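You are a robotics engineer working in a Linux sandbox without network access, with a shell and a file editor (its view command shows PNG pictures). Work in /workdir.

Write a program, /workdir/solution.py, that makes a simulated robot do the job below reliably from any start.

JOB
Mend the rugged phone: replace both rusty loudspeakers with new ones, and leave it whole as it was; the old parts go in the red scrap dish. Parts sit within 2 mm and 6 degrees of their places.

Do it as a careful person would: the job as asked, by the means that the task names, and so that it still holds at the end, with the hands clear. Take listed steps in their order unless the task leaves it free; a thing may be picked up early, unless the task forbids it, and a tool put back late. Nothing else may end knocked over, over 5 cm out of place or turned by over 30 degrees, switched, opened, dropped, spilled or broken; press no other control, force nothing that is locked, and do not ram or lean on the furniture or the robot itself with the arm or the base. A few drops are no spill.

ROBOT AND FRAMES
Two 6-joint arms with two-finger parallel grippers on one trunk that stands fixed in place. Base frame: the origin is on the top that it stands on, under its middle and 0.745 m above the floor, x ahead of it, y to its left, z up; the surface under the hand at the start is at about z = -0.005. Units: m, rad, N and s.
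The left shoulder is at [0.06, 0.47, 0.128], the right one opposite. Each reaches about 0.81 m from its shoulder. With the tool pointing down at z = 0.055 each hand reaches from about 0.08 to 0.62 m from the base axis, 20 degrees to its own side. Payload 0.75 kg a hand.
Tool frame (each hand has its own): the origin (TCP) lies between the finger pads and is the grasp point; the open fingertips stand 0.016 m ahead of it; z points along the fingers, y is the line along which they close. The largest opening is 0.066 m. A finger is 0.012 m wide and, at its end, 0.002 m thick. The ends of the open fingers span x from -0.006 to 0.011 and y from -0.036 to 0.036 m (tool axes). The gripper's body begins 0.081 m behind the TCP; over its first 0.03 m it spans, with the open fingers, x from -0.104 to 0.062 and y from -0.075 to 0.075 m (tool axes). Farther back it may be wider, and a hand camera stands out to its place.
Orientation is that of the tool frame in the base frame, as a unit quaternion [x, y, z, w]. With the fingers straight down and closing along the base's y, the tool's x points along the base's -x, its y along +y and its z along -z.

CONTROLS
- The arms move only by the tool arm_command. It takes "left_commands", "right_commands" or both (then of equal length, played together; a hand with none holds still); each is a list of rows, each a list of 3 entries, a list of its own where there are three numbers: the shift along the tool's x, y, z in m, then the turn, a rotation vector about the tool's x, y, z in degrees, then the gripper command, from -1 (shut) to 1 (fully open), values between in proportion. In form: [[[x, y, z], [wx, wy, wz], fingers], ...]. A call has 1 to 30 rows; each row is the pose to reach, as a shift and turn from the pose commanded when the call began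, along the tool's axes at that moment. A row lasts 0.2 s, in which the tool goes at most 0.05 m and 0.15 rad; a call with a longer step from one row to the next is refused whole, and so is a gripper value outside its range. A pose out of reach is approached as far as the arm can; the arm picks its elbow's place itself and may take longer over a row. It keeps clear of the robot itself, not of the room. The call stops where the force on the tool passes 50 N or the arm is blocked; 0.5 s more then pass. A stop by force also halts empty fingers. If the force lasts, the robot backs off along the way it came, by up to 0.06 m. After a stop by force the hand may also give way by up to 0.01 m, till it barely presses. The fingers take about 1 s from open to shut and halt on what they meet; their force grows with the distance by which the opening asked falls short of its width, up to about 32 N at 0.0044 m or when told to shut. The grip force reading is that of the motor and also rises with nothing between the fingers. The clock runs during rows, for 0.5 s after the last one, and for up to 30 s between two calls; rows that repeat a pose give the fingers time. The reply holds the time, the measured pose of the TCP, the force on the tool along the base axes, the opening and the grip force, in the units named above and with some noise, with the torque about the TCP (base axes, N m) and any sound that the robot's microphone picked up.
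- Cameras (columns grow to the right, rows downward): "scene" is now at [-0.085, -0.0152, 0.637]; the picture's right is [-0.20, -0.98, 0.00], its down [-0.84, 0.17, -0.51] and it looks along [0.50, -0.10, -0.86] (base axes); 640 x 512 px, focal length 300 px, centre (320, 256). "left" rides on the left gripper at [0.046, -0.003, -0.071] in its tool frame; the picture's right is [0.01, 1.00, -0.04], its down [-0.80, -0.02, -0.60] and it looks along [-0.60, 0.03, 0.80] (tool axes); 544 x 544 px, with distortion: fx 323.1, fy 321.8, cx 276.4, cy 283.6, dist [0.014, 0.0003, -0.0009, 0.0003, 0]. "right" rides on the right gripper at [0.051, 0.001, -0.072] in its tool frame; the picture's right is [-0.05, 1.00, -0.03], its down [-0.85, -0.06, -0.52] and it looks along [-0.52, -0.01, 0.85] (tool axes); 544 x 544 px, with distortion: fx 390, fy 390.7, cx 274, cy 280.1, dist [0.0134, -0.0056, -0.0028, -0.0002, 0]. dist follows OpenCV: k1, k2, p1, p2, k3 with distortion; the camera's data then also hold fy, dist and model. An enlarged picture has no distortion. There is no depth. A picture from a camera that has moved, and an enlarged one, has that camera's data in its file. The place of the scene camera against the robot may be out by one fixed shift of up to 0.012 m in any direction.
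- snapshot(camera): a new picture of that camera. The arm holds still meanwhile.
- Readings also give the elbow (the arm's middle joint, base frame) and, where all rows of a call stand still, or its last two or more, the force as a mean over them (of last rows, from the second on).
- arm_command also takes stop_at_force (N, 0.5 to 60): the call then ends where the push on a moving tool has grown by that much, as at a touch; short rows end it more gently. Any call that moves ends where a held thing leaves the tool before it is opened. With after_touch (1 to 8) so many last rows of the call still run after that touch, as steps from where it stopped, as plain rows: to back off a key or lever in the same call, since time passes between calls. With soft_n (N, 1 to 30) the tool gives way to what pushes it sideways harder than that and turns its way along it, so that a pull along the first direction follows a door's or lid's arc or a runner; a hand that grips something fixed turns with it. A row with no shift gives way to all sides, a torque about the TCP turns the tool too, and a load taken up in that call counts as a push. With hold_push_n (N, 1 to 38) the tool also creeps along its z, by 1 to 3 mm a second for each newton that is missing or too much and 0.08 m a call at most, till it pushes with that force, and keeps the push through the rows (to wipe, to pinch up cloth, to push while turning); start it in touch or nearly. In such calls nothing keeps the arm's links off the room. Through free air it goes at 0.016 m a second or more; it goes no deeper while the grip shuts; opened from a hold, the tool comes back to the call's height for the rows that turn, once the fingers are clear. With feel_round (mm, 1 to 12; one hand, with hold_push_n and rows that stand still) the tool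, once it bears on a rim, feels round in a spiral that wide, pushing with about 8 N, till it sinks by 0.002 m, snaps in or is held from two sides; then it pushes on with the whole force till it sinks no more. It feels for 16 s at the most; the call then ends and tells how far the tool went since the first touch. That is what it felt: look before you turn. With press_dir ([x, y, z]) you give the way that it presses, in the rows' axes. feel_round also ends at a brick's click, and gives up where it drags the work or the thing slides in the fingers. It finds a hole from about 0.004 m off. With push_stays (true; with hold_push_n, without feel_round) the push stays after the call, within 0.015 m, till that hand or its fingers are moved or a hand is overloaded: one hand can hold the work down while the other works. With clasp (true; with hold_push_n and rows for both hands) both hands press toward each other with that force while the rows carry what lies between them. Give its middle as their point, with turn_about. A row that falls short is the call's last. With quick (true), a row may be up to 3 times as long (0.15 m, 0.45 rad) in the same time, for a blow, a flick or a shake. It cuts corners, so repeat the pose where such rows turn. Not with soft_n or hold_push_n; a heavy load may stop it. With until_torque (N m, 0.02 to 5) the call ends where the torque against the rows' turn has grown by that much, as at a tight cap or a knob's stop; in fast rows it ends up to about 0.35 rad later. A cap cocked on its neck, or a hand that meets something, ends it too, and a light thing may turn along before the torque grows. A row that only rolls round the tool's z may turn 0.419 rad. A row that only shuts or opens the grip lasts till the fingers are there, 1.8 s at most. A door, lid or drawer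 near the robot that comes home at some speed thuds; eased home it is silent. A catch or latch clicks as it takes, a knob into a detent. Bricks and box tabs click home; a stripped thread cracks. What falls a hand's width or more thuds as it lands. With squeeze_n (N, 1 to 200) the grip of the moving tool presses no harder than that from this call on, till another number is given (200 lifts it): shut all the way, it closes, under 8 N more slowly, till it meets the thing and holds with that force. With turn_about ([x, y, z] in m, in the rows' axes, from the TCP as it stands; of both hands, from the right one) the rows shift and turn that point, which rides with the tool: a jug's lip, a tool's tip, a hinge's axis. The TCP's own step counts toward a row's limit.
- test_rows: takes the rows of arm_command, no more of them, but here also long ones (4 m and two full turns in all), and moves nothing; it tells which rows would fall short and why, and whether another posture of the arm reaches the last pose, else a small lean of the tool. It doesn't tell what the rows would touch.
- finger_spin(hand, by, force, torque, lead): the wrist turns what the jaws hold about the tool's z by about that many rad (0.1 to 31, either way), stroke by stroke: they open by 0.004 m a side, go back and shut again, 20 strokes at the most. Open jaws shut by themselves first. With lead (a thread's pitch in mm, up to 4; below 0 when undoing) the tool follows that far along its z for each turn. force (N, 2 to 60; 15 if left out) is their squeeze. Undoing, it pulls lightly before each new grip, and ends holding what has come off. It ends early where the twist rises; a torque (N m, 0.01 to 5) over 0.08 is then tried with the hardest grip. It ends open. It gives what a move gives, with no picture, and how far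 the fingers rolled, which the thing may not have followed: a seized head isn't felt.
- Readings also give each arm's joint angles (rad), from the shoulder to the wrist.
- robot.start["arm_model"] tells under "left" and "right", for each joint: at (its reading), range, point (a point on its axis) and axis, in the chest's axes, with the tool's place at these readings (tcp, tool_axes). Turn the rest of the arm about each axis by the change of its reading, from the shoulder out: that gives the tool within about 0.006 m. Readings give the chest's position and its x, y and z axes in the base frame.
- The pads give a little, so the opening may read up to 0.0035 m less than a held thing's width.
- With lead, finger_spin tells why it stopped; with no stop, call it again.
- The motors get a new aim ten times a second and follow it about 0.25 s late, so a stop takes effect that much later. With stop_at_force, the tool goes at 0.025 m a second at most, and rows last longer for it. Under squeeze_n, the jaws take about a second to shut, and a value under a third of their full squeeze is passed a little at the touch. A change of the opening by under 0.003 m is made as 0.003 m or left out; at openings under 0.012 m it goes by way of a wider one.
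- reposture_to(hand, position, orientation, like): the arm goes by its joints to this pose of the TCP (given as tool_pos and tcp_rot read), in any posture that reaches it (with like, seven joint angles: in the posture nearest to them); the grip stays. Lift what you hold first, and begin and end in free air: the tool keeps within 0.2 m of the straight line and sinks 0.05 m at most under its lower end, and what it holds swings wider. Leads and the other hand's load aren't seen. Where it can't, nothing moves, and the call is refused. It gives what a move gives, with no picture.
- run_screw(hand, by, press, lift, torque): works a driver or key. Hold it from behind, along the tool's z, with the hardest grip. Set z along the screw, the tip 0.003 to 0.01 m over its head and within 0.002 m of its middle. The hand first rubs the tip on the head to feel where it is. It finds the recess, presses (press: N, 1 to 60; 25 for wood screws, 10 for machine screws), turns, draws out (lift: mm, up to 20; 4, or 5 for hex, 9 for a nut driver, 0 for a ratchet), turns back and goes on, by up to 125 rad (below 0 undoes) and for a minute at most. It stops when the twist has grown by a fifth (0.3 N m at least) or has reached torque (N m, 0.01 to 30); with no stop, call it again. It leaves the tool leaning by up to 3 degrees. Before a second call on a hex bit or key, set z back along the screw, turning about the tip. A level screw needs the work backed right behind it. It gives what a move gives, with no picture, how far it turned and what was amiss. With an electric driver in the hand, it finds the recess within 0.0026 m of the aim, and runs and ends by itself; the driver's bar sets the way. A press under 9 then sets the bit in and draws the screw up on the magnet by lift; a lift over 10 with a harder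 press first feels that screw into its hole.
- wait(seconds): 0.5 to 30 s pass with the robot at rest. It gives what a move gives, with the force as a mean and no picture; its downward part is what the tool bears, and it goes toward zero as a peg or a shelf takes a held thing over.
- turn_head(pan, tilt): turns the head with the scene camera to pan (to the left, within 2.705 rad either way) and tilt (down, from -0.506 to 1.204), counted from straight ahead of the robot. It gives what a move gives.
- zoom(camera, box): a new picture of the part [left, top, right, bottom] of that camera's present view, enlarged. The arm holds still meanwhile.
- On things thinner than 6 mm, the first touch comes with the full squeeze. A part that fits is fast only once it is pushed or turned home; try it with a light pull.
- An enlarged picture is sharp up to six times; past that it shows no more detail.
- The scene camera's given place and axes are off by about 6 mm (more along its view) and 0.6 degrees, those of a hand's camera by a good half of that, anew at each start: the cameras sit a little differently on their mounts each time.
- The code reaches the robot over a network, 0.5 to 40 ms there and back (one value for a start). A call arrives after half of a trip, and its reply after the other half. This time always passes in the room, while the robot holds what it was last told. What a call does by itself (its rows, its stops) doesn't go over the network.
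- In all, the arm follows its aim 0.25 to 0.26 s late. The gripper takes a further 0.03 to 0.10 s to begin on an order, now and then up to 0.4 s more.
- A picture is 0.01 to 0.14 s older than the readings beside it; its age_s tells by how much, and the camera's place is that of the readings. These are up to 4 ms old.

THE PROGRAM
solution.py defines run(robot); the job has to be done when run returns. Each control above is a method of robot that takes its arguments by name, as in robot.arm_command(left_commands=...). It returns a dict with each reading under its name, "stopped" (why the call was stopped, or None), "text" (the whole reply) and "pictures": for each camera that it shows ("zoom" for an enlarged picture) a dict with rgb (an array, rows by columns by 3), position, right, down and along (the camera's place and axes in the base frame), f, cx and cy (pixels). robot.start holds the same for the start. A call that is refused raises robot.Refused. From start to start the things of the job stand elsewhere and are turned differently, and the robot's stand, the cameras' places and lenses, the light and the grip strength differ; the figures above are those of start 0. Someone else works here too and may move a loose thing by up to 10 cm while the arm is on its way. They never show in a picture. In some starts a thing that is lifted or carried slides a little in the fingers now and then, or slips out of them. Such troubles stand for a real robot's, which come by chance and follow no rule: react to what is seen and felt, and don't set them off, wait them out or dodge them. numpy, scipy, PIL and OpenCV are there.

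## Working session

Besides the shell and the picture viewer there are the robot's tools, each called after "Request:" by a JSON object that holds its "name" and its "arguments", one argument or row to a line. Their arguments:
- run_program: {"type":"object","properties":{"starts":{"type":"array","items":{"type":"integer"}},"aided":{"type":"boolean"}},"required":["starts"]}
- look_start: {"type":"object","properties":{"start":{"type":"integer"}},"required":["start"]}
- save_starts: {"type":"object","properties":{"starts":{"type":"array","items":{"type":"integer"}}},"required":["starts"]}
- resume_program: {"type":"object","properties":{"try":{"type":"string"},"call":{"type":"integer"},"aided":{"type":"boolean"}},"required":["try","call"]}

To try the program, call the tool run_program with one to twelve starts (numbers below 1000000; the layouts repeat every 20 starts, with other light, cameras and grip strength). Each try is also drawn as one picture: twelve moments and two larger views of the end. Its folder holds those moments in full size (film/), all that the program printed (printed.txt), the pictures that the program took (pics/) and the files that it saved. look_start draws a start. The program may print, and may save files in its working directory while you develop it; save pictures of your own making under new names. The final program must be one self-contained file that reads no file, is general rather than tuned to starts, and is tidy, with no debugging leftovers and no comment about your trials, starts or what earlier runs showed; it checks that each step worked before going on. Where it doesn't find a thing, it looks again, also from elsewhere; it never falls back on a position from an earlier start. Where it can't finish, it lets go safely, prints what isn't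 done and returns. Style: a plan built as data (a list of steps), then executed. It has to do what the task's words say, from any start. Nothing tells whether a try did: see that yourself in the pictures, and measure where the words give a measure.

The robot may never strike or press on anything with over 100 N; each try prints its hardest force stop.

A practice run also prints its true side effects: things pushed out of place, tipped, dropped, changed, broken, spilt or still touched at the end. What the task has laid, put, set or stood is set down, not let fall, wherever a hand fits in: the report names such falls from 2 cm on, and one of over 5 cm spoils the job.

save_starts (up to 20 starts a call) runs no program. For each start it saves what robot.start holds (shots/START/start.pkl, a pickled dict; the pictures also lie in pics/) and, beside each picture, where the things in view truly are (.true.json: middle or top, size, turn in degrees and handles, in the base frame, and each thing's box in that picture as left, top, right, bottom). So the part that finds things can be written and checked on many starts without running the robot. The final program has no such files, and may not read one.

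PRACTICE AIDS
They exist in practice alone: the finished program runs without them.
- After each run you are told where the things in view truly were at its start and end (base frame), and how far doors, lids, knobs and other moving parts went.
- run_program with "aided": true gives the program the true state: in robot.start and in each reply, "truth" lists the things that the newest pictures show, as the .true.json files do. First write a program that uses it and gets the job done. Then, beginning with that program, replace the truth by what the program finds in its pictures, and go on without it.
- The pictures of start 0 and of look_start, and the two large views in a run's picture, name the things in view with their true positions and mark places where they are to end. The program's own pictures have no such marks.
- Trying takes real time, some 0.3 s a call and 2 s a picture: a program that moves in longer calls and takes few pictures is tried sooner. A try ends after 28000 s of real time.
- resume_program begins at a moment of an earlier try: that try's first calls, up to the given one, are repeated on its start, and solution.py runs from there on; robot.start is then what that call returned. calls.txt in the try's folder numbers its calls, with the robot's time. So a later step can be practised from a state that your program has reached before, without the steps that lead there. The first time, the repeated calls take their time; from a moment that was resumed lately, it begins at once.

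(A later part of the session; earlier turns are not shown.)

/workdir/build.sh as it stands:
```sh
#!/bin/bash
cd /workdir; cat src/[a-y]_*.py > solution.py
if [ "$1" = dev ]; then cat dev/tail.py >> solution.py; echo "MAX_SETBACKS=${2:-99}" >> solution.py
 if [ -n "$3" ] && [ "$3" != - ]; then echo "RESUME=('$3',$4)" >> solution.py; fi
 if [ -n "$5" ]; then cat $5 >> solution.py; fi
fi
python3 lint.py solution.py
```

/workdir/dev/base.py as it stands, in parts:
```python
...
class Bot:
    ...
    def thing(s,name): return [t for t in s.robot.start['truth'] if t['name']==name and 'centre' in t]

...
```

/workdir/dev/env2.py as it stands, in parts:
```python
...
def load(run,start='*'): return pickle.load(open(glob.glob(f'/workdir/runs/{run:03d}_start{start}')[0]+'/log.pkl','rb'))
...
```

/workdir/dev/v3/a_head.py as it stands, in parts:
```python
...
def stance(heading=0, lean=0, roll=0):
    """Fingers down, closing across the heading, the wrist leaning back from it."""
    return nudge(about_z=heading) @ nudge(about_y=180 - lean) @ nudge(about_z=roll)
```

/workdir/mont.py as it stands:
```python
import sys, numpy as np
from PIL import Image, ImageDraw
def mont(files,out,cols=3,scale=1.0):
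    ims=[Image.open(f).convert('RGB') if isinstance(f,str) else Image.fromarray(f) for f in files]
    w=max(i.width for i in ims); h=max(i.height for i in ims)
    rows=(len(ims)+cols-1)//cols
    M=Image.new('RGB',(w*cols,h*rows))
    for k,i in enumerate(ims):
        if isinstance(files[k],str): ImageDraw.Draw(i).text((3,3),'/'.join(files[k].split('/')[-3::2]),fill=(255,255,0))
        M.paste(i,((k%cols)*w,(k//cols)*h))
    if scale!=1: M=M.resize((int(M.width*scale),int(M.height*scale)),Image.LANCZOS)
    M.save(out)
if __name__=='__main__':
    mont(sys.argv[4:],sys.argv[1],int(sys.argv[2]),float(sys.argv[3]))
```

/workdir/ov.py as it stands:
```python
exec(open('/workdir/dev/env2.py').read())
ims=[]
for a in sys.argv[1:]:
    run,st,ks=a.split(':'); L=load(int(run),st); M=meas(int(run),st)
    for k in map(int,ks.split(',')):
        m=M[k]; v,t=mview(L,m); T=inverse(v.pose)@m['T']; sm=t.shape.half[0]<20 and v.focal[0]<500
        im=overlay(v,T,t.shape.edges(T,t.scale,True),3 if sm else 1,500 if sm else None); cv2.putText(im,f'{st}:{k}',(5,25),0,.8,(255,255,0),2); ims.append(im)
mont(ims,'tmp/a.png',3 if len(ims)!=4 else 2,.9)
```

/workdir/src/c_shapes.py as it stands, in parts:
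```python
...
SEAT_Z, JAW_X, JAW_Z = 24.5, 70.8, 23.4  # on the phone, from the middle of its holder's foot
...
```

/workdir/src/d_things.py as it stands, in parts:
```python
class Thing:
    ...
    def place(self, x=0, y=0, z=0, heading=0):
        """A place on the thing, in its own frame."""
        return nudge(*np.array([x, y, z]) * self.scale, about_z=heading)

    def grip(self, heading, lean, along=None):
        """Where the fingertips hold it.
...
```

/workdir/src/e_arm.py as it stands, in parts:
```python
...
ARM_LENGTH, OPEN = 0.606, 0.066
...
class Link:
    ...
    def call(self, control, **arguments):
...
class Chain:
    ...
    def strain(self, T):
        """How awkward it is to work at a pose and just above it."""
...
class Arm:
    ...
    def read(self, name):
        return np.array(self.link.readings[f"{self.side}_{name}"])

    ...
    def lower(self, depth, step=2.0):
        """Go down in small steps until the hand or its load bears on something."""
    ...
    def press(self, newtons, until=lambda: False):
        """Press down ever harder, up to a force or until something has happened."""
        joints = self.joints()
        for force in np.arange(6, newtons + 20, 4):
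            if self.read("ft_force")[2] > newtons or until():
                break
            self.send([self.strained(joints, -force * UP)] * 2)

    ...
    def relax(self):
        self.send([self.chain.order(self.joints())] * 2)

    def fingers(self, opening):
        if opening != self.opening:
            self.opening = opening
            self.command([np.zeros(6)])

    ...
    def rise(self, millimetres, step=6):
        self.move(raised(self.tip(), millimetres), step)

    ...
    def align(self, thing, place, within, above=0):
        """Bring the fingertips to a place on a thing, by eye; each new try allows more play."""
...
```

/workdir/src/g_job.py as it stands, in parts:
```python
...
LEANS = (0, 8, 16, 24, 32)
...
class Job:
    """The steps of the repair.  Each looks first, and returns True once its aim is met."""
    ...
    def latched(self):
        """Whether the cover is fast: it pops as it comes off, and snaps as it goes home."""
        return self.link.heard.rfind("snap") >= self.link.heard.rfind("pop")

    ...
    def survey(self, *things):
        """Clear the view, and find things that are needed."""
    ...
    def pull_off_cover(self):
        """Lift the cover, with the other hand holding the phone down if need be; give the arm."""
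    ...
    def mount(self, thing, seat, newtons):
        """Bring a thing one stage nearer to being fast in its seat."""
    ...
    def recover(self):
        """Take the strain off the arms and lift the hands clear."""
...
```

```bash
cd /workdir; cp -r src dev/v4; W=150 ./tr 42 100 'SETBACK' | grep -v '^[0-9]* c[0-9]' | head -90
```

```text
202 SETBACK stopped in row 5 (right hand): the held thing left the tool; the commanded pose is now the measured one
204 == scrap 2
208 m52 scene PHONE 0.99 [4.4 -5.2 13. -0.1 -0.3 0 ]
209 m53 scene DISH 0.98 [0 0.1 3.1 4.4 1.5 -0.1]
210 m54 scene RUSTY 0.25 [-10.7 -7.5 -5.1 -12.5 -36.1 2.5]
216 m68 scene RUSTY 0.48 [-1.6 -2.3 4.9 -25.2 -7.6 -8.5]
220 m80 scene RUSTY 0.41 [-16.4 -13.7 50.7 22.2 10.1 6.1]
221 - peer 
226 m139 left RUSTY 0.48 [0.2 1.3 1. -5.3 -0.8 12.9]
226 m141 left RUSTY 0.58 [17.7 7.7 0 10 -14.4 16.5]
226 m143 left RUSTY 0.73 [5.6 -1.1 12.8 -7.1 -5.4 -1.5]
227 m144 scene RUSTY 1.0 [5. 10 24.3 2.3 1. 0 ]
227 - pick_up right rusty loudspeaker 180 0
231 m145 right RUSTY 0.48 [4.7 -2.1 10.2 -40.6 8.7 -16.2]
231 m146 right RUSTY1 0.19 [10.6 0.7 19.7 -26.4 -36.1 -23.1]
231 m147 right RUSTY2 0.0 [0 0.6 2.8 -0.5 0.3 -25.4]
231 SETBACK the rusty loudspeaker is not where it was
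233 == scrap 2
237 m148 scene PHONE 0.99 [4.4 -5.2 13. -0.1 -0.3 0 ]
238 m149 scene DISH 0.96 [0.1 0.2 0.3 4.5 1.4 -0.1]
239 m150 scene RUSTY 0.81 [9.6 -21. 25.9 -3.9 -14.6 2.1]
240 m151 scene RUSTY 1.0 [5.1 10.1 24.5 2.4 1. 0 ]
240 - pick_up right rusty loudspeaker 180 0
243 m152 right RUSTY 0.55 [31.1 -8.5 4.8 0.8 -12.2 -23.3]
243 m153 right RUSTY1 0.17 [0.1 12. 24.6 -35.1 -18.9 -24. ]
243 m154 right RUSTY2 0.71 [36.7 -11.3 -0.1 0.4 0.3 -22.2]
243 SETBACK the rusty loudspeaker is not where it was
245 == scrap 2
249 m155 scene PHONE 0.99 [4.4 -5.2 13. -0.1 -0.3 0 ]
250 m156 scene DISH 0.95 [0 0 0.3 4.8 1.6 -0.1]
251 m157 scene RUSTY 0.81 [-6.1 -7.8 26.8 -4.5 -14.5 -0.6]
252 m158 scene RUSTY 1.0 [5. 10 24.3 2.3 1. 0 ]
252 - pick_up left rusty loudspeaker 0 16
257 m159 left RUSTY 0.63 [36.6 7.2 -1.6 5.7 7.4 -17.2]
257 m160 left RUSTY1 0.0 [0 0 0 0 0 0.]
257 m161 left RUSTY2 0.0 [0 0 0 0 0 0.]
257 SETBACK the rusty loudspeaker is not where it was
259 == scrap 2
264 m162 scene PHONE 0.99 [4.3 -5.1 12.8 -0.1 -0.3 0 ]
265 m163 scene DISH 0.96 [-0.1 0 -0.2 4.6 1.6 -0.1]
266 m164 scene RUSTY 0.81 [-5.8 -7.6 22.1 -4.5 -14.9 -0.7]
267 m165 scene RUSTY 1.0 [5. 9.9 24.1 2.3 1. 0 ]
267 - pick_up right rusty loudspeaker 0 0
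271 m166 right RUSTY 0.62 [27.9 -9.4 5.6 -4.8 -5. -24.3]
271 m167 right RUSTY1 0.07 [-7.1 12.6 17.1 -25.5 15.8 -6.3]
271 m168 right RUSTY2 0.0 [0 1.5 0.3 0 0 -0.1]
271 SETBACK the rusty loudspeaker is not where it was
273 == scrap 2
278 m169 scene PHONE 0.99 [4.3 -5.1 12.8 -0.1 -0.3 0 ]
279 m170 scene DISH 0.96 [0.1 0 -0.1 4.5 1.4 0 ]
280 m171 scene RUSTY 0.81 [-6.4 -8.2 27.9 -4.7 -14.9 -0.7]
281 m172 scene RUSTY 1.0 [5.1 10.1 24.6 2.4 0.9 0 ]
281 - pick_up right rusty loudspeaker 90 0
284 m173 right RUSTY 0.54 [28.9 -7. 2.9 6.9 10.4 -21. ]
284 m174 right RUSTY1 0.12 [-5.4 13.9 6.5 -21.7 -0.6 -16.5]
284 m175 right RUSTY2 0.1 [-12. 7.6 8.1 -0.7 0.4 -1.9]
284 SETBACK the rusty loudspeaker is not where it was
286 == scrap 2
290 m176 scene PHONE 0.99 [4.4 -5.2 13. -0.1 -0.3 0 ]
291 m177 scene DISH 0.96 [0 0 0.2 4.8 1.6 -0.1]
292 m178 scene RUSTY 0.81 [-6.4 -8.3 28.1 -4.7 -14.9 -0.7]
293 m179 scene RUSTY 1.0 [5.1 10.1 24.6 2.3 1. 0 ]
293 - pick_up right rusty loudspeaker 180 0
296 m180 right RUSTY 0.53 [29.3 -7.3 6.6 3.5 2.9 -23. ]
296 m181 right RUSTY1 0.15 [-0.9 12.9 23.1 -34. -22.4 -25.8]
296 m182 right RUSTY2 0.63 [36.8 -10.7 -0.4 0.6 0.3 -22.2]
296 SETBACK the rusty loudspeaker is not where it was
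298 == scrap 2
302 m183 scene PHONE 0.99 [4.4 -5.2 13. -0.1 -0.3 0 ]
303 m184 scene DISH 0.96 [-0.1 0 -0.2 4.6 1.6 -0.1]
304 m185 scene RUSTY 0.81 [-6.1 -7.8 26.8 -4.5 -14.5 -0.6]
305 m186 scene RUSTY 1.0 [5. 10 24.3 2.3 0.9 0 ]
305 - pick_up right rusty loudspeaker 270 0
309 m187 right RUSTY 0.74 [-4.9 15.1 -2.3 -39. 2.9 -13.8]
309 m188 right RUSTY1 0.52 [-3.8 17.1 5.1 -22.3 -13.7 -11.5]
309 m189 right RUSTY2 0.0 [-1.6 0.8 -0.5 0.4 0.8 -8.2]
312 m190 right RUSTY 1.0 [1.7 -6.2 12.6 -8.7 0.9 0.9]
313 settle 0 [-0.1 -0.8 0.8] [-0.3 0.1 0 ]
314 m191 right RUSTY 0.99 [0.1 0.1 0 -0.1 0.5 0 ]
319 settle 4 [-0.1 0.2 0.2] [-0.2 0 -0.2]
320 m192 right RUSTY 1.0 [0.3 -0.2 0 -0.2 -0.2 0 ]
321 grasp w 0.0189 of 30.2 hold [-0.1 -0.4 -0.1 0.2 48. -0.2] head 270 lean 0 q [1.3 0.2 2. 0 0.9 -1.8]
323 m193 right RUSTY 1.0 [-0.3 0.3 0.6 -0.1 -0.1 0 ]
327 m194 right RUSTY 0.98 [0 -0.1 0.1 0 0 0 ]
327 m195 right DISH 1.0 [15.4 8.3 -8.1 0.2 0.2 -0.4]
335 lower 45.4/1 43.1/2 40.8/2 38.7/2 36.8/2 36.0/7 35.9/13
338 == scrap 2
342 m196 scene PHONE 0.99 [4.4 -5.2 13.1 -0.1 -0.4 0 ]
343 m197 scene DISH 0.98 [-13.8 -3.5 4.4 -3. -3.2 2.2]
344 m198 scene RUSTY 1.0 [-5.7 1.4 11.3 2.4 0.9 0.5]
```

View /workdir/runs/042_start100/film.png

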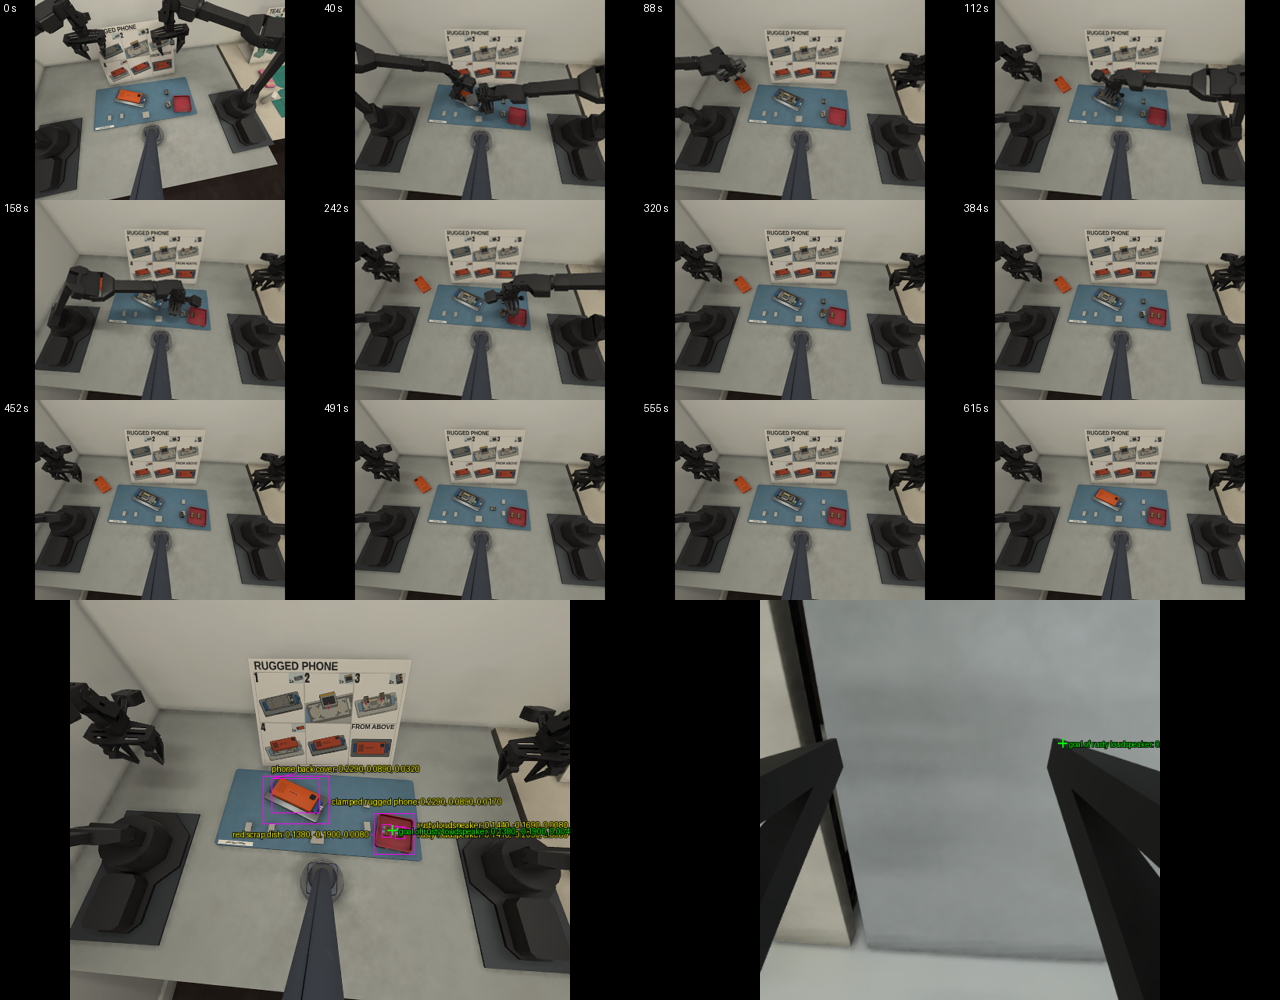

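```bash
cd /workdir && python3 ov.py 42:100:145,150,152,159,166,187; W=150 ./tr 42 101 'close_phone' | grep -v '^[0-9]* c[0-9]' | head -120
```

```text
389 == close_phone
391 m120 scene COVER 1.0 [-3. 2.7 -5.3 -0.5 0.2 -0.1]
393 m121 scene PHONE 0.97 [-0.2 0.7 -1.1 0 0.1 0 ]
393 - pick_up left cover 0 0
397 m122 left COVER 1.0 [0 11.5 -1.7 1.3 -0.6 9.3]
399 m123 left COVER 1.0 [-2.4 -2. -1.2 -0.1 0.1 0.3]
400 settle 0 [1.6 -0.1 1.1] [ 0.1 -0.3 -0.6]
401 m124 left COVER 1.0 [-0.8 1.7 0.4 0 0.1 0.1]
403 settle 1 [-0.2 0.3 -0.4] [0.1 -0.1 -0.1]
404 m125 left COVER 1.0 [-0.9 0.8 -0.1 0.2 0.1 0.1]
405 grasp w 0.0553 of 56.3 hold [-0.6 -0.9 0.4 0.3 -0.2 0 ] head 0 lean 0 q [0.6 0.2 2.1 0.1 0.9 -1.2]
407 m126 left COVER 1.0 [0.3 -0.4 0.5 -0.1 -0.1 0.4]
411 m127 left COVER 1.0 [0 0 0 0.1 0 0 ]
411 m128 left PHONE 0.94 [-11.2 7.7 0.6 -1.4 0.7 9.1]
411 - insert left 
413 m129 left COVER 1.0 [-0.1 0 0.1 0 0.1 0 ]
413 m130 left PHONE 0.98 [6.2 0 2.5 0.2 -0.2 -0.3]
415 m131 left COVER 1.0 [0 0 0 0 0 -0.]
415 m132 left PHONE 0.88 [2.2 -1.6 0.6 0 -0.1 -0.2]
423 settle 7 [-0.3 -0.2 1. ] [-0.4 0.5 0 ]
424 m133 left COVER 1.0 [0 0 0 0 0 0.]
424 m134 left PHONE 0.99 [-0.9 -0.1 -0.5 0 0 0 ]
428 settle 4 [-0.2 0.3 0.6] [0.1 -0.1 0 ]
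429 m135 left COVER 1.0 [0 0 0 0 0 -0.]
429 m136 left PHONE 0.84 [0.3 0.7 0.6 0 -0.3 0 ]
431 settle 2 [0.2 0.1 0.3] [-0.2 0.2 0.2]
432 m137 left COVER 1.0 [0 0 0 0 0 0.]
432 m138 left PHONE 1.0 [-0.1 0 0.1 0 0.1 0 ]
437 lower 54.0/1 52.5/2 51.5/2 51.0/4 50.7/6
438 m139 left COVER 1.0 [0 0 0 0 0 -0.]
438 m140 left PHONE 0.85 [0 0.3 -0.2 -0.1 -0.1 0.1]
438 seat_error [0.8 0.3 0.9 0.4 -0.2 -0.1]
440 - press_home left cover 40
443 settle 0 [-1.4 0.3 1.3] [-0.1 0.1 0.2]
444 m141 left COVER 1.0 [0.4 -7.9 -0.8 -1.3 0.2 -0.4]
445 settle 1 [1.9 -0.6 1.9] [-0.5 -0.1 -0.2]
446 m142 left COVER 1.0 [-0.3 0 -0.1 0 0 0 ]
453 !! ['heard: snap'] 
453 lower 67.2/2 66.2/2 63.8/1 62.3/2 61.6/4 61.0/9
453 press 
455 !! ['heard: pop'] 
456 SETBACK the cover does not sit right
458 == close_phone
462 m143 scene COVER 1.0 [2.1 -0.1 -11.3 0 0.2 -8.3]
464 m144 scene PHONE 0.97 [2.2 -8.2 -9.1 -0.2 0.1 -8.8]
464 - pick_up right cover 180 0
466 m145 right COVER 1.0 [3.1 6.2 1.2 0.3 0 -3.3]
468 m146 right COVER 1.0 [-0.3 0.7 0.3 0.1 0 -0.1]
470 settle 1 [-0.3 -1.3 0.3] [0 0.4 0.1]
471 m147 right COVER 1.0 [0.3 0.5 -0.1 0 0 -0.1]
475 settle 3 [-0.3 -0.4 0 ] [0 -0.1 0.1]
476 m148 right COVER 1.0 [-0.1 0.5 0 0.1 0.1 0 ]
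477 grasp w 0.0553 of 56.3 hold [0.5 0.6 -0.1 -0.1 0 0.1] head 180 lean 0 q [ 1. 0.7 1.1 0 1.3 -0.3]
479 m149 right COVER 1.0 [1.4 -0.3 -0.2 0 -0.6 -0.2]
483 m150 right COVER 1.0 [-0.1 0 -0.1 0 0.1 0 ]
483 m151 right PHONE 0.98 [6.3 6.6 -2.4 -0.1 -0.4 -3.5]
483 - insert right 
485 m152 right COVER 1.0 [0.1 0 0 0 0 0 ]
485 m153 right PHONE 1.0 [-2.5 0.1 1.4 0.1 0.1 0 ]
487 m154 right COVER 1.0 [0 0 0 0 0 0.]
487 m155 right PHONE 0.99 [-1.3 0 0.6 0 0 0 ]
488 settle 0 [0.2 -0.2 -0.9] [-0.1 0.2 0.3]
489 m156 right COVER 1.0 [0 0 0 0 0 -0.]
489 m157 right PHONE 0.96 [0.2 0.2 0 0 0.1 0 ]
493 lower 55.2/2 55.1/4 55.0/4 54.4/8
494 m158 right COVER 1.0 [0 0 0.3 0 0.4 0 ]
494 m159 right PHONE 0.83 [-0.3 -0.4 0 0 0.1 0 ]
494 seat_error [-0.8 0 0.7 -0.3 0 -0.3]
496 - press_home right cover 40
500 settle 1 [-0.9 -0.1 0.2] [-0.1 -0.3 -0.2]
501 m160 right COVER 1.0 [0.4 -2.5 -0.2 -0.5 0 0.1]
505 !! ['heard: snap'] 
505 lower 63.4/6 63.4/7 62.8/10
505 press 
507 !! ['heard: pop'] 
508 SETBACK the cover does not sit right
510 == close_phone
514 m161 scene COVER 1.0 [-2.7 -3.6 -12.6 -0.1 0.1 3.4]
516 m162 scene PHONE 0.96 [-2.3 -6.4 -11.1 0.1 0 3.4]
516 - pick_up right cover 180 0
518 m163 right COVER 1.0 [2.9 6.3 0.7 0.7 0 -3.2]
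520 m164 right COVER 1.0 [-0.2 0.1 0 0.1 0 -0.1]
521 settle 0 [0.4 0 0.7] [0 -0.1 -0.2]
522 m165 right COVER 1.0 [0.3 0.8 -0.4 -0.1 0 0 ]
528 settle 5 [-0.5 -0.5 0.3] [-0.3 0.2 0.1]
529 m166 right COVER 1.0 [-0.2 0.7 0.4 0 0 -0.1]
530 grasp w 0.0553 of 56.3 hold [0.8 0.9 0.1 -0.3 0.2 0 ] head 180 lean 0 q [ 1. 0.7 1.1 0.1 1.4 -0.3]
532 m167 right COVER 1.0 [0.7 -0.3 -0.6 0.3 -0.4 -0.6]
536 m168 right COVER 1.0 [-0.1 0 -0.1 0 0.1 0 ]
536 m169 right PHONE 0.98 [6.2 7. -2.2 0 -0.3 -3.4]
536 - insert right 
538 m170 right COVER 1.0 [0 0 0 0 0 -0.]
538 m171 right PHONE 1.0 [-2.9 0.3 1.3 0.1 0.2 0 ]
540 m172 right COVER 1.0 [0 0 0 0 0 0.]
540 m173 right PHONE 0.98 [-0.7 -0.3 0.9 0 0 0 ]
541 settle 0 [0 0.4 0.6] [0.1 -0.1 0 ]
542 m174 right COVER 1.0 [0 0 0 0 0 -0.]
542 m175 right PHONE 0.98 [0 -0.2 -0.2 0 -0.1 0.1]
545 lower 56.1/2 54.8/3 54.7/8
546 m176 right COVER 1.0 [0 0 0 0 0 0.]
546 m177 right PHONE 0.85 [0 0.3 -0.2 0.1 0.2 0 ]
546 seat_error [-0.6 -0.2 0.7 0 0.2 -0.1]
548 - press_home right cover 40
552 settle 1 [-0.3 -0.5 -1.2] [0.2 0.2 0.1]
553 m178 right COVER 1.0 [-0.1 -2.2 -0.2 -0.8 -0.2 0 ]
558 !! ['heard: snap'] 
559 lower 64.1/2 63.9/2 63.5/5 62.4/5 62.4/6
559 press 
562 == close_phone
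566 m179 scene COVER 1.0 [-2.7 -3.3 -14.4 -0.1 0.2 3.4]
```

View /workdir/tmp/a.png

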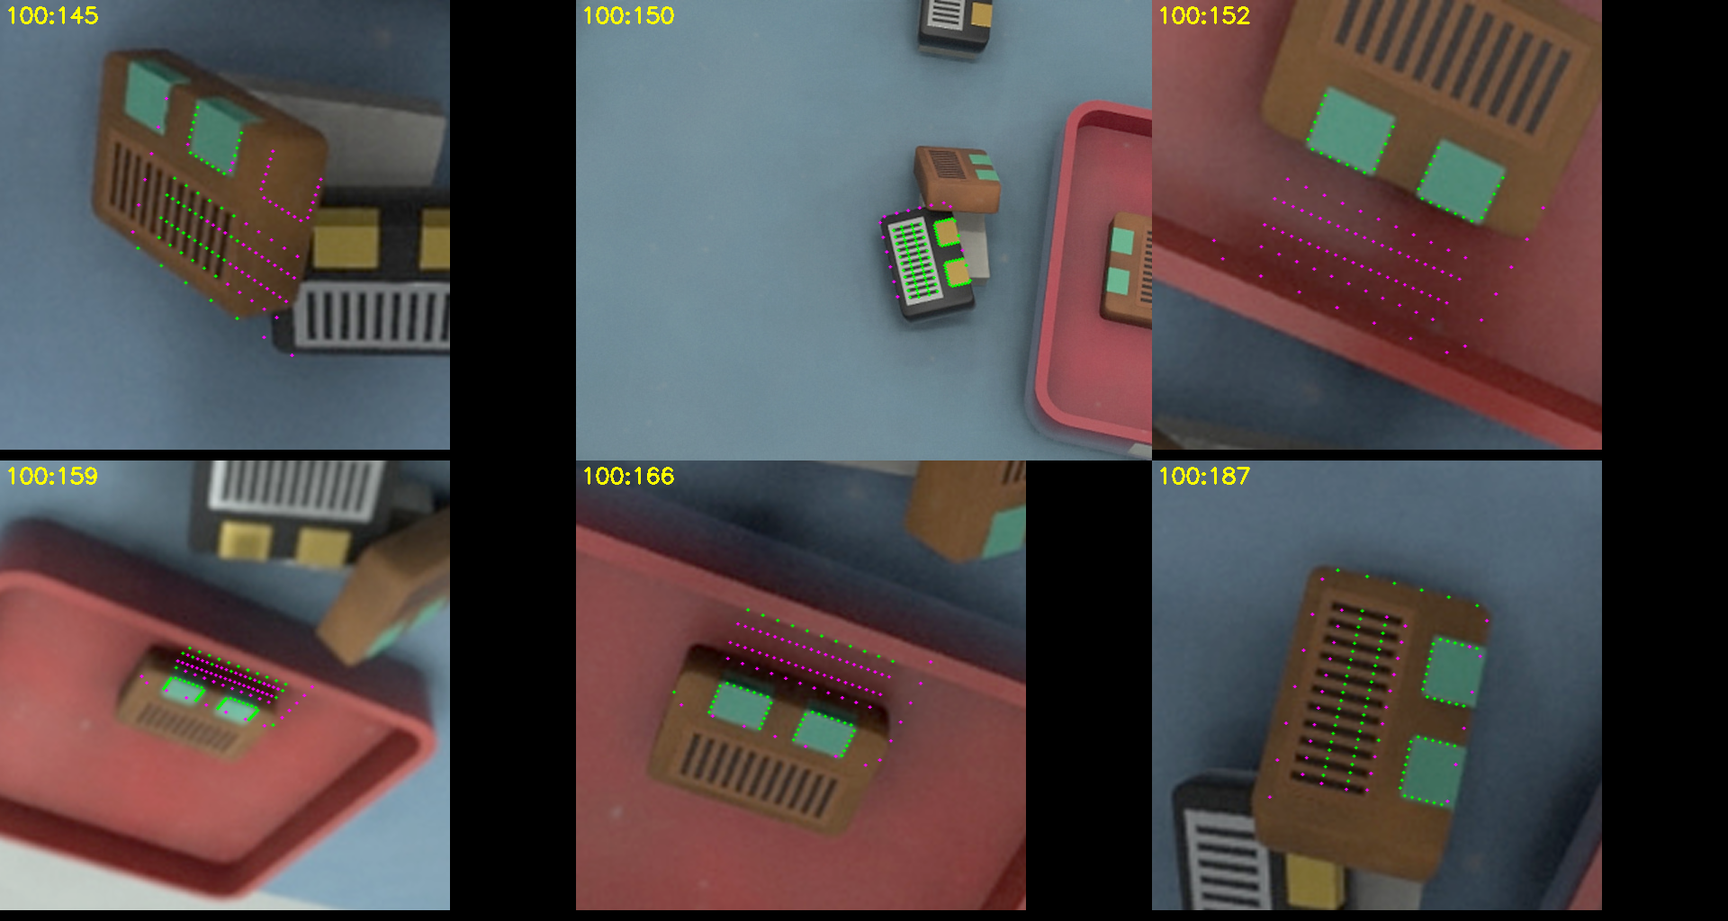

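```bash
cd /workdir && cat > tmp/q.py <<'E'
exec(open('/workdir/dev/env2.py').read())
L=load(42,101)
for s,r in (('left',range(446,457)),('right',range(501,509)),('right',range(553,563))):
  for i in r:
    c,kw,R=L[i]
    if s+'_tool_pos' in R: print(i,c,round(R['t'],1),np.array(R[s+'_tool_pos'])*1e3,R[s+'_ft_force'],R[s+'_width'],[l for l in R['text'].split('\n') if l.startswith('heard')], [np.round(np.array(x[0])*1e3,1).tolist() for x in kw.get(s+'_commands',[])])
  print()
E
python3 tmp/q.py; for s in 100 101 102 103 104 105 106 107; do echo $s; grep -h " pull \|heard" runs/042_start$s/trace.txt | cut -c1-200; grep -h -A2 "snap" runs/042_start$s/trace.txt | grep "lower\|press"; done; grep -c "heard: pop" runs/03[1-7]*/trace.txt | grep -v ":[01]$"
```

```text
447 arm_command 400.2 [352.7  23.8  68.5] [0.9, -2.1, -0.2] 0.0 [] [[0.0, 0.0, 0.0]]
448 arm_command 400.9 [352.6  23.2  67.2] [0.7, -2.2, 1.9] 0.0 [] [[5.2, 1.7, 10.6]]
449 arm_command 401.7 [352.7  23.   66.2] [1.4, -1.6, 2.4] 0.0 [] [[0.4, 0.2, 2.0]]
450 arm_command 402.4 [352.8  23.1  63.8] [0.2, -1.5, 1.4] 0.0 [] [[0.3, 0.1, 1.9]]
451 arm_command 403.1 [352.7  23.3  62.3] [1.3, -0.7, 2.0] 0.0 [] [[0.4, 0.1, 2.0]]
452 arm_command 403.9 [352.9  23.1  61.6] [-0.1, 0.4, 4.2] 0.0 [] [[0.4, 0.2, 2.0]]
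453 arm_command 404.6 [353.2  23.2  61. ] [1.4, -0.9, 9.2] 0.0 ['heard: snap'] [[0.3, 0.1, 1.9]]
454 arm_command 405.5 [353.   23.3  61.1] [-1.8, 1.1, -0.5] 0.0 [] [[-4.6, 1.5, -13.3], [-4.6, 1.5, -13.3]]
455 arm_command 406.6 [354.   21.1  76.2] [4.0, -4.7, -0.7] 0.0 ['heard: pop'] [[-4.2, 0.6, -15.0], [-5.3, 0.1, -20.9], [-5.3, 0.1, -20.9]]
456 arm_command 408.1 [354.7  22.3  76. ] [1.3, -2.5, -2.5] 0.0655 [] [[0.0, 0.0, 0.0]]

502 arm_command 453.4 [354.3  17.8  67.3] [0.8, 1.9, 1.4] 0.0 [] [[0.0, 0.0, 0.0]]
503 arm_command 454.1 [354.   18.8  63.4] [-1.6, -1.1, 6.5] 0.0 [] [[4.8, 0.1, 10.8]]
504 arm_command 454.9 [354.1  18.8  63.4] [-1.4, -2.1, 7.1] 0.0 [] [[0.6, -0.1, 1.9]]
505 arm_command 455.6 [354.2  18.8  62.8] [-1.7, -2.9, 9.8] 0.0 ['heard: snap'] [[0.5, -0.1, 1.9]]
506 arm_command 456.5 [354.1  18.5  63.1] [-3.9, -5.8, 0.1] 0.0 [] [[-6.4, -0.0, -10.6], [-6.4, -0.0, -10.6]]
507 arm_command 457.6 [353.5  17.2  66.9] [-0.5, 0.0, -2.4] 0.0 ['heard: pop'] [[-6.5, -0.2, -15.6], [-8.1, 0.2, -21.4], [-8.1, 0.2, -21.4]]
508 arm_command 459.2 [353.6  17.6  69.1] [-0.8, -0.4, -2.4] 0.0661 [] [[0.0, 0.0, 0.0]]

554 arm_command 504.7 [355.5  18.2  66.5] [-3.0, -3.4, 0.4] 0.0 [] [[0.0, 0.0, 0.0]]
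555 arm_command 505.4 [355.5  18.9  64.1] [-0.7, -1.1, 2.0] 0.0 [] [[2.9, 0.4, 5.6]]
556 arm_command 506.1 [356.1  19.7  63.9] [1.0, 0.9, 2.3] 0.0 [] [[0.5, -0.1, 1.9]]
557 arm_command 506.9 [356.1  19.9  63.5] [-1.1, -2.2, 5.1] 0.0 [] [[0.6, -0.1, 1.9]]
558 arm_command 507.6 [356.2  19.9  62.4] [0.6, 1.7, 5.1] 0.0 ['heard: snap'] [[0.6, -0.0, 1.9]]
559 arm_command 508.3 [356.2  20.6  62.4] [-0.8, -0.4, 6.4] 0.0 [] [[0.6, -0.1, 2.0]]
560 arm_command 509.2 [356.8  21.   62.9] [0.3, 0.2, 0.0] 0.0 [] [[-9.3, -0.4, -14.6], [-9.3, -0.4, -14.6]]
561 arm_command 510.6 [357.9  20.5  75.3] [-0.5, -0.7, -4.1] 0.0 [] [[-7.1, -0.9, -13.8], [-8.2, -0.7, -17.6], [-9.3, -0.5, -21.5], [-9.3, -0.5, -21.5]]
562 arm_command 512.3 [358.4  21.9  77.5] [3.0, 4.5, -1.2] 0.0661 [] [[0.0, 0.0, 0.0]]

100
33    pull False 47.1/-9 47.1/-6 47.2/-11 47.2/3
58 !! ['heard: pop'] 
58    pull True 47.3/-11 49.7/-3
575 !! ['heard: snap'] 
575    press 54.9/11 54.9/14 54.0/17
101
36 !! ['heard: pop'] 
36    pull True 57.4/-5 57.4/-5 65.8/-3
453 !! ['heard: snap'] 
455 !! ['heard: pop'] 
505 !! ['heard: snap'] 
507 !! ['heard: pop'] 
558 !! ['heard: snap'] 
453    lower 67.2/2 66.2/2 63.8/1 62.3/2 61.6/4 61.0/9
453    press 
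505    lower 63.4/6 63.4/7 62.8/10
505    press 
559    lower 64.1/2 63.9/2 63.5/5 62.4/5 62.4/6
559    press 
102
38    pull False 51.3/-5 51.3/-6 51.3/-6 51.4/0
60 !! ['heard: pop'] 
60    pull True 51.3/-3 51.3/-3 51.3/-8 51.3/-6 57.5/-4
443 !! ['heard: snap'] 
443    press 63.0/9 63.0/14 63.0/17 63.0/20 63.0/25 61.7/26
103
32 !! ['heard: pop'] 
32    pull True 53.3/-1
453 !! ['heard: snap'] 
453    press 57.3/10 56.2/12
104
39 !! ['heard: pop'] 
39    pull True 
387 !! ['heard: snap'] 
387    press 61.1/11
105
32 !! ['heard: pop'] 
32    pull True 56.0/-2
436 !! ['heard: snap'] 
436    press 58.3/10 57.1/16
106
33 !! ['heard: pop'] 
33    pull True 49.3/-3
403 !! ['heard: snap'] 
403    lower 61.2/2 58.9/3 57.4/2 56.0/5 55.8/6 55.2/9
403    press 
107
36 !! ['heard: pop'] 
36    pull True 50.5/-3 50.5/-4 50.6/-10 53.7/1
467 !! ['heard: snap'] 
467    press 55.4/10
runs/037_start14/trace.txt:2
```

```bash
cd /workdir && cat dev/stress.py tmp/falsep.py; grep -h "heard" runs/0[34]*/trace.txt | sed 's/^[0-9]* //' | sort | uniq -c
```

```text
# stress.py SHAPE runs... : hover measurements from perturbed guesses
exec(open('/workdir/dev/env2.py').read())
name=sys.argv[1]; rng=np.random.default_rng(1); res=[]; t0=time.time()
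for d in sorted(sum([glob.glob(f'/workdir/runs/{int(r):03d}_start*') for r in sys.argv[2:]],[])):
    L=pickle.load(open(d+'/log.pkl','rb')); M=pickle.load(open(d+'/meas.pkl','rb'))
    for k,m in enumerate(M):
        if m['shape']==name and m['span']==35 and L[m['idx']][1].get('camera')!='scene':
            v,t=mview(L,m); ref=m['T']
            if '037_start19' in d and k==118: ref,q=t.measure(v,ref@nudge(22),10); print('ref',q)
            elif m['q']<0.75: continue
            for j in range(3):
                g=ref@nudge(*rng.normal(size=6)*(9,9,6,1,1,3)) if j else m['guess']
                T,q=t.measure(v,g,35,range(-16,17,4)); e=difference(ref,T); bad=np.abs(e[:3]).max()>3
                res.append((bad,q))
                if bad or q<.75: print(d[-11:],k,j,'%.2f -> %.2f'%(m['q'],q),e.round(1))
r=np.array(res); print(len(r),'bad',r[:,0].sum(),'good q pct',np.percentile(r[r[:,0]==0,1],[0,5,50]),'%.1f s each'%((time.time()-t0)/len(r)))
exec(open('/workdir/dev/env2.py').read())
ims=[]
for d in sorted(glob.glob('runs/03[56]_start*'))+['runs/032_start3']:
    run,st=int(d[5:8]),d.split('start')[1]; L=load(run,st); best=[]
    zs=[i for i,l in enumerate(L) if l[0]=='zoom']; zs=zs[3:9:2]+zs[-8:-4:2] if run>32 else [z for z in zs if z>128][:12]
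    for i in zs:
        v=view(L,i); ray=v.pose[:3,2]; mid=pose(position=v.pose[:3,3]-ray*v.pose[2,3]/ray[2])
        for t in (Thing('n',NEW,*toppled(BLACK,NOT_BLUE)),Thing('r',RUSTY,*toppled(RUST,BROWN))):
            for g in t.candidates(v,mid,110,t.shapes[1:]):
                T,q=t.measure(v,g,35); best.append((round(float(q),2),t.name,t.shapes.index(t.shape),i))
                if q>.5: T=inverse(v.pose)@T; im=overlay(v,T,t.shape.edges(T,t.scale,True),2,300); cv2.putText(im,f'{st} {best[-1]}',(5,25),0,.6,(255,255,0),2); ims.append(im)
    print(run,st,sorted(best)[::-1][:4],flush=True)
mont(ims[:20],'tmp/a.png',5,.8)
     45 !! ['heard: pop'] 
     38 !! ['heard: snap'] 
```

```bash
cd /workdir && cat > tmp/exp.py <<'E'
def experiment(job):
    def make(var):
        def press_home(self, arm, thing, seat, newtons):
            heading = 0 if arm.grip[0, 0] < 0 else 180
            tops = [thing.place(z=thing.shape.height) @ stance(heading, lean) for lean in LEANS]
            arm.rise(16)
            arm.fingers(OPEN)
            arm.align(thing, min(tops, key=lambda top: arm.chain.strain(thing.pose @ top)), 2.5, above=6)
            arm.fingers(0.014 if 'open' in var else 0)
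            h=len(self.link.heard)
            arm.lower(18)
            arm.press(newtons, until=self.latched)
            if 'more' in var: arm.press(20)
            arm.relax()
            a=self.link.heard[h:]
            if 'wait' in var: self.link.call('wait',seconds=3)
            b=self.link.heard[h:]
            arm.rise(12)
            arm.fingers(OPEN)
            print(var,arm.side,a,'|',b[len(a):],'|',self.link.heard[h+len(b):])
        return press_home
    for var in ['plain','more','open','wait']*3:
        Job.press_home=make(var)
        try:
            job.survey(job.cover)
            if job.latched(): job.pull_off_cover()
            job.survey(job.phone)
            job.mount(job.cover, job.phone.place(z=SEAT_Z), 40)
        except Setback as e:
            print(var,'setback',e); job.recover()
E
./build.sh dev 8 042_start101 389 tmp/exp.py; sed -n 388,391p runs/042_start101/calls.txt
```

```text
388 348.6 s zoom
389 348.8 s zoom
390 349.0 s snapshot
391 349.0 s zoom
```

Request:
{"name": "resume_program", "arguments": {
  "try": "042_start101",
  "call": 389
}}

```text
start 101: the program ran to its end; ended at 620 s after 216 calls; force stops 0; side effects: mend cover is still touched; picture: runs/043_start101/film.png
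truly, at the start (base frame, m): clamped rugged phone middle [0.352, 0.023, 0.02], turned -104.0 degrees; new loudspeaker middle [0.355, -0.095, 0.016], turned 86.0 degrees; new loudspeaker middle [0.278, -0.095, 0.016], turned 95.0 degrees; phone back cover middle [0.352, 0.023, 0.035], turned -104.0 degrees; red scrap dish top [0.288, -0.189, 0.008], turned -52.0 degrees; red scrap dish middle [0.288, -0.189, 0.012], turned -52.0 degrees; phone job board middle [0.321, 0.05, 0.005], turned -89.0 degrees; rugged phone leaflet middle [0.579, 0.037, 0.124], turned -87.0 degrees
truly, at the end (base frame, m): clamped rugged phone middle [0.352, 0.023, 0.02], turned -104.0 degrees; rugged phone battery middle [0.355, 0.035, 0.032], turned -104.0 degrees; new loudspeaker middle [0.363, 0.067, 0.033], turned -104.0 degrees; new loudspeaker middle [0.347, 0.003, 0.033], turned 76.0 degrees; phone back cover middle [0.34, 0.04, 0.047], turned -104.0 degrees; rusty loudspeaker middle [0.273, -0.198, 0.012], turned -142.0 degrees; rusty loudspeaker middle [0.299, -0.179, 0.012], turned 39.0 degrees; red scrap dish top [0.288, -0.189, 0.008], turned -52.0 degrees; phone job board middle [0.321, 0.05, 0.005], turned -90.0 degrees; red scrap dish middle [0.288, -0.189, 0.012], turned -52.0 degrees; rugged phone leaflet middle [0.579, 0.037, 0.124], turned -87.0 degrees; wrapped phone middle [0.367, -0.651, 0.006], turned -22.0 degrees; lead box middle [0.114, -0.659, 0.008], turned 37.0 degrees; teal mailer left inner wall middle [0.154, -0.734, -0.001], turned to 0.0 degrees (shut 90.0, open 0.0); teal mailer left wall top middle [0.155, -0.765, -0.001], turned to 0.0 degrees (shut 90.0, open 0.0); teal mailer left back ear middle [0.238, -0.803, -0.001], turned to 0.0 degrees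 (shut 90.0, open 0.0)
truly, parts that move: teal mailer left inner wall turns from 90 (shut) to 0 (open) degrees: 0 at the start, 0 to 0 on the way, 0 at the end; teal mailer left back ear turns from 90 (shut) to 0 (open) degrees: 0 at the start, 0 to 0 on the way, 0 at the end; teal mailer left outer wall turns from 90 (shut) to 0 (open) degrees: -0 at the start, -0 to -0 on the way, -0 at the end; teal mailer left lid wing turns from 90 (shut) to 0 (open) degrees: 0 at the start, 0 to 0 on the way, 0 at the end; teal mailer left front ear turns from 90 (shut) to 0 (open) degrees: -0 at the start, -0 to -0 on the way, -0 at the end; teal mailer left wall top turns from 90 (shut) to 0 (open) degrees: 0 at the start, 0 to 0 on the way, 0 at the end
plain left heard: snap |  | 
more setback the phone is not where it was
open setback the phone is not where it was
wait setback the phone is not where it was
plain setback the phone is not where it was
more setback the phone is not where it was
open setback the phone is not where it was
wait setback the phone is not where it was
plain setback the phone is not where it was
aborted
```

```bash
cd /workdir && sed -i '/job.pull_off_cover()/d' tmp/exp.py && ./build.sh dev 8 042_start101 389 tmp/exp.py
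```

```text
(no output)
```

Request:
{"name": "resume_program", "arguments": {
  "try": "042_start101",
  "call": 389
}}

```text
start 101: the program ran to its end; ended at 1046 s after 745 calls; force stops 0; side effects: the hand isn't clear of mend cover; picture: runs/044_start101/film.png
truly, at the start (base frame, m): clamped rugged phone middle [0.352, 0.023, 0.02], turned -104.0 degrees; new loudspeaker middle [0.355, -0.095, 0.016], turned 86.0 degrees; new loudspeaker middle [0.278, -0.095, 0.016], turned 95.0 degrees; phone back cover middle [0.352, 0.023, 0.035], turned -104.0 degrees; red scrap dish top [0.288, -0.189, 0.008], turned -52.0 degrees; red scrap dish middle [0.288, -0.189, 0.012], turned -52.0 degrees; phone job board middle [0.321, 0.05, 0.005], turned -89.0 degrees; rugged phone leaflet middle [0.579, 0.037, 0.124], turned -87.0 degrees
truly, at the end (base frame, m): clamped rugged phone middle [0.351, 0.021, 0.02], turned -104.0 degrees; phone back cover middle [0.351, 0.021, 0.035], turned -104.0 degrees; rusty loudspeaker middle [0.273, -0.198, 0.012], turned -142.0 degrees; rusty loudspeaker middle [0.3, -0.179, 0.012], turned 39.0 degrees; red scrap dish top [0.288, -0.189, 0.008], turned -52.0 degrees; phone job board middle [0.321, 0.05, 0.005], turned -89.0 degrees; rugged phone leaflet middle [0.579, 0.037, 0.124], turned -87.0 degrees; red scrap dish middle [0.288, -0.189, 0.012], turned -52.0 degrees
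truly, parts that move: teal mailer left inner wall turns from 90 (shut) to 0 (open) degrees: 0 at the start, 0 to 0 on the way, 0 at the end; teal mailer left wall top turns from 90 (shut) to 0 (open) degrees: 0 at the start, 0 to 0 on the way, 0 at the end; teal mailer left back ear turns from 90 (shut) to 0 (open) degrees: 0 at the start, 0 to 0 on the way, 0 at the end; teal mailer left outer wall turns from 90 (shut) to 0 (open) degrees: -0 at the start, -0 to -0 on the way, -0 at the end; teal mailer left lid wing turns from 90 (shut) to 0 (open) degrees: 0 at the start, 0 to 0 on the way, 0 at the end; teal mailer left front ear turns from 90 (shut) to 0 (open) degrees: -0 at the start, -0 to -0 on the way, -0 at the end
plain left heard: snap |  | 
more right heard: snap |  | 
open right heard: snapheard: pop |  | 
wait right heard: snap |  | 
plain right heard: snap |  | 
more right heard: snap |  | 
open right heard: snap |  | 
wait right heard: snap |  | 
plain right heard: snap |  | 
more right heard: snap |  | 
open right heard: snap |  | 
wait right heard: snap |  |
```

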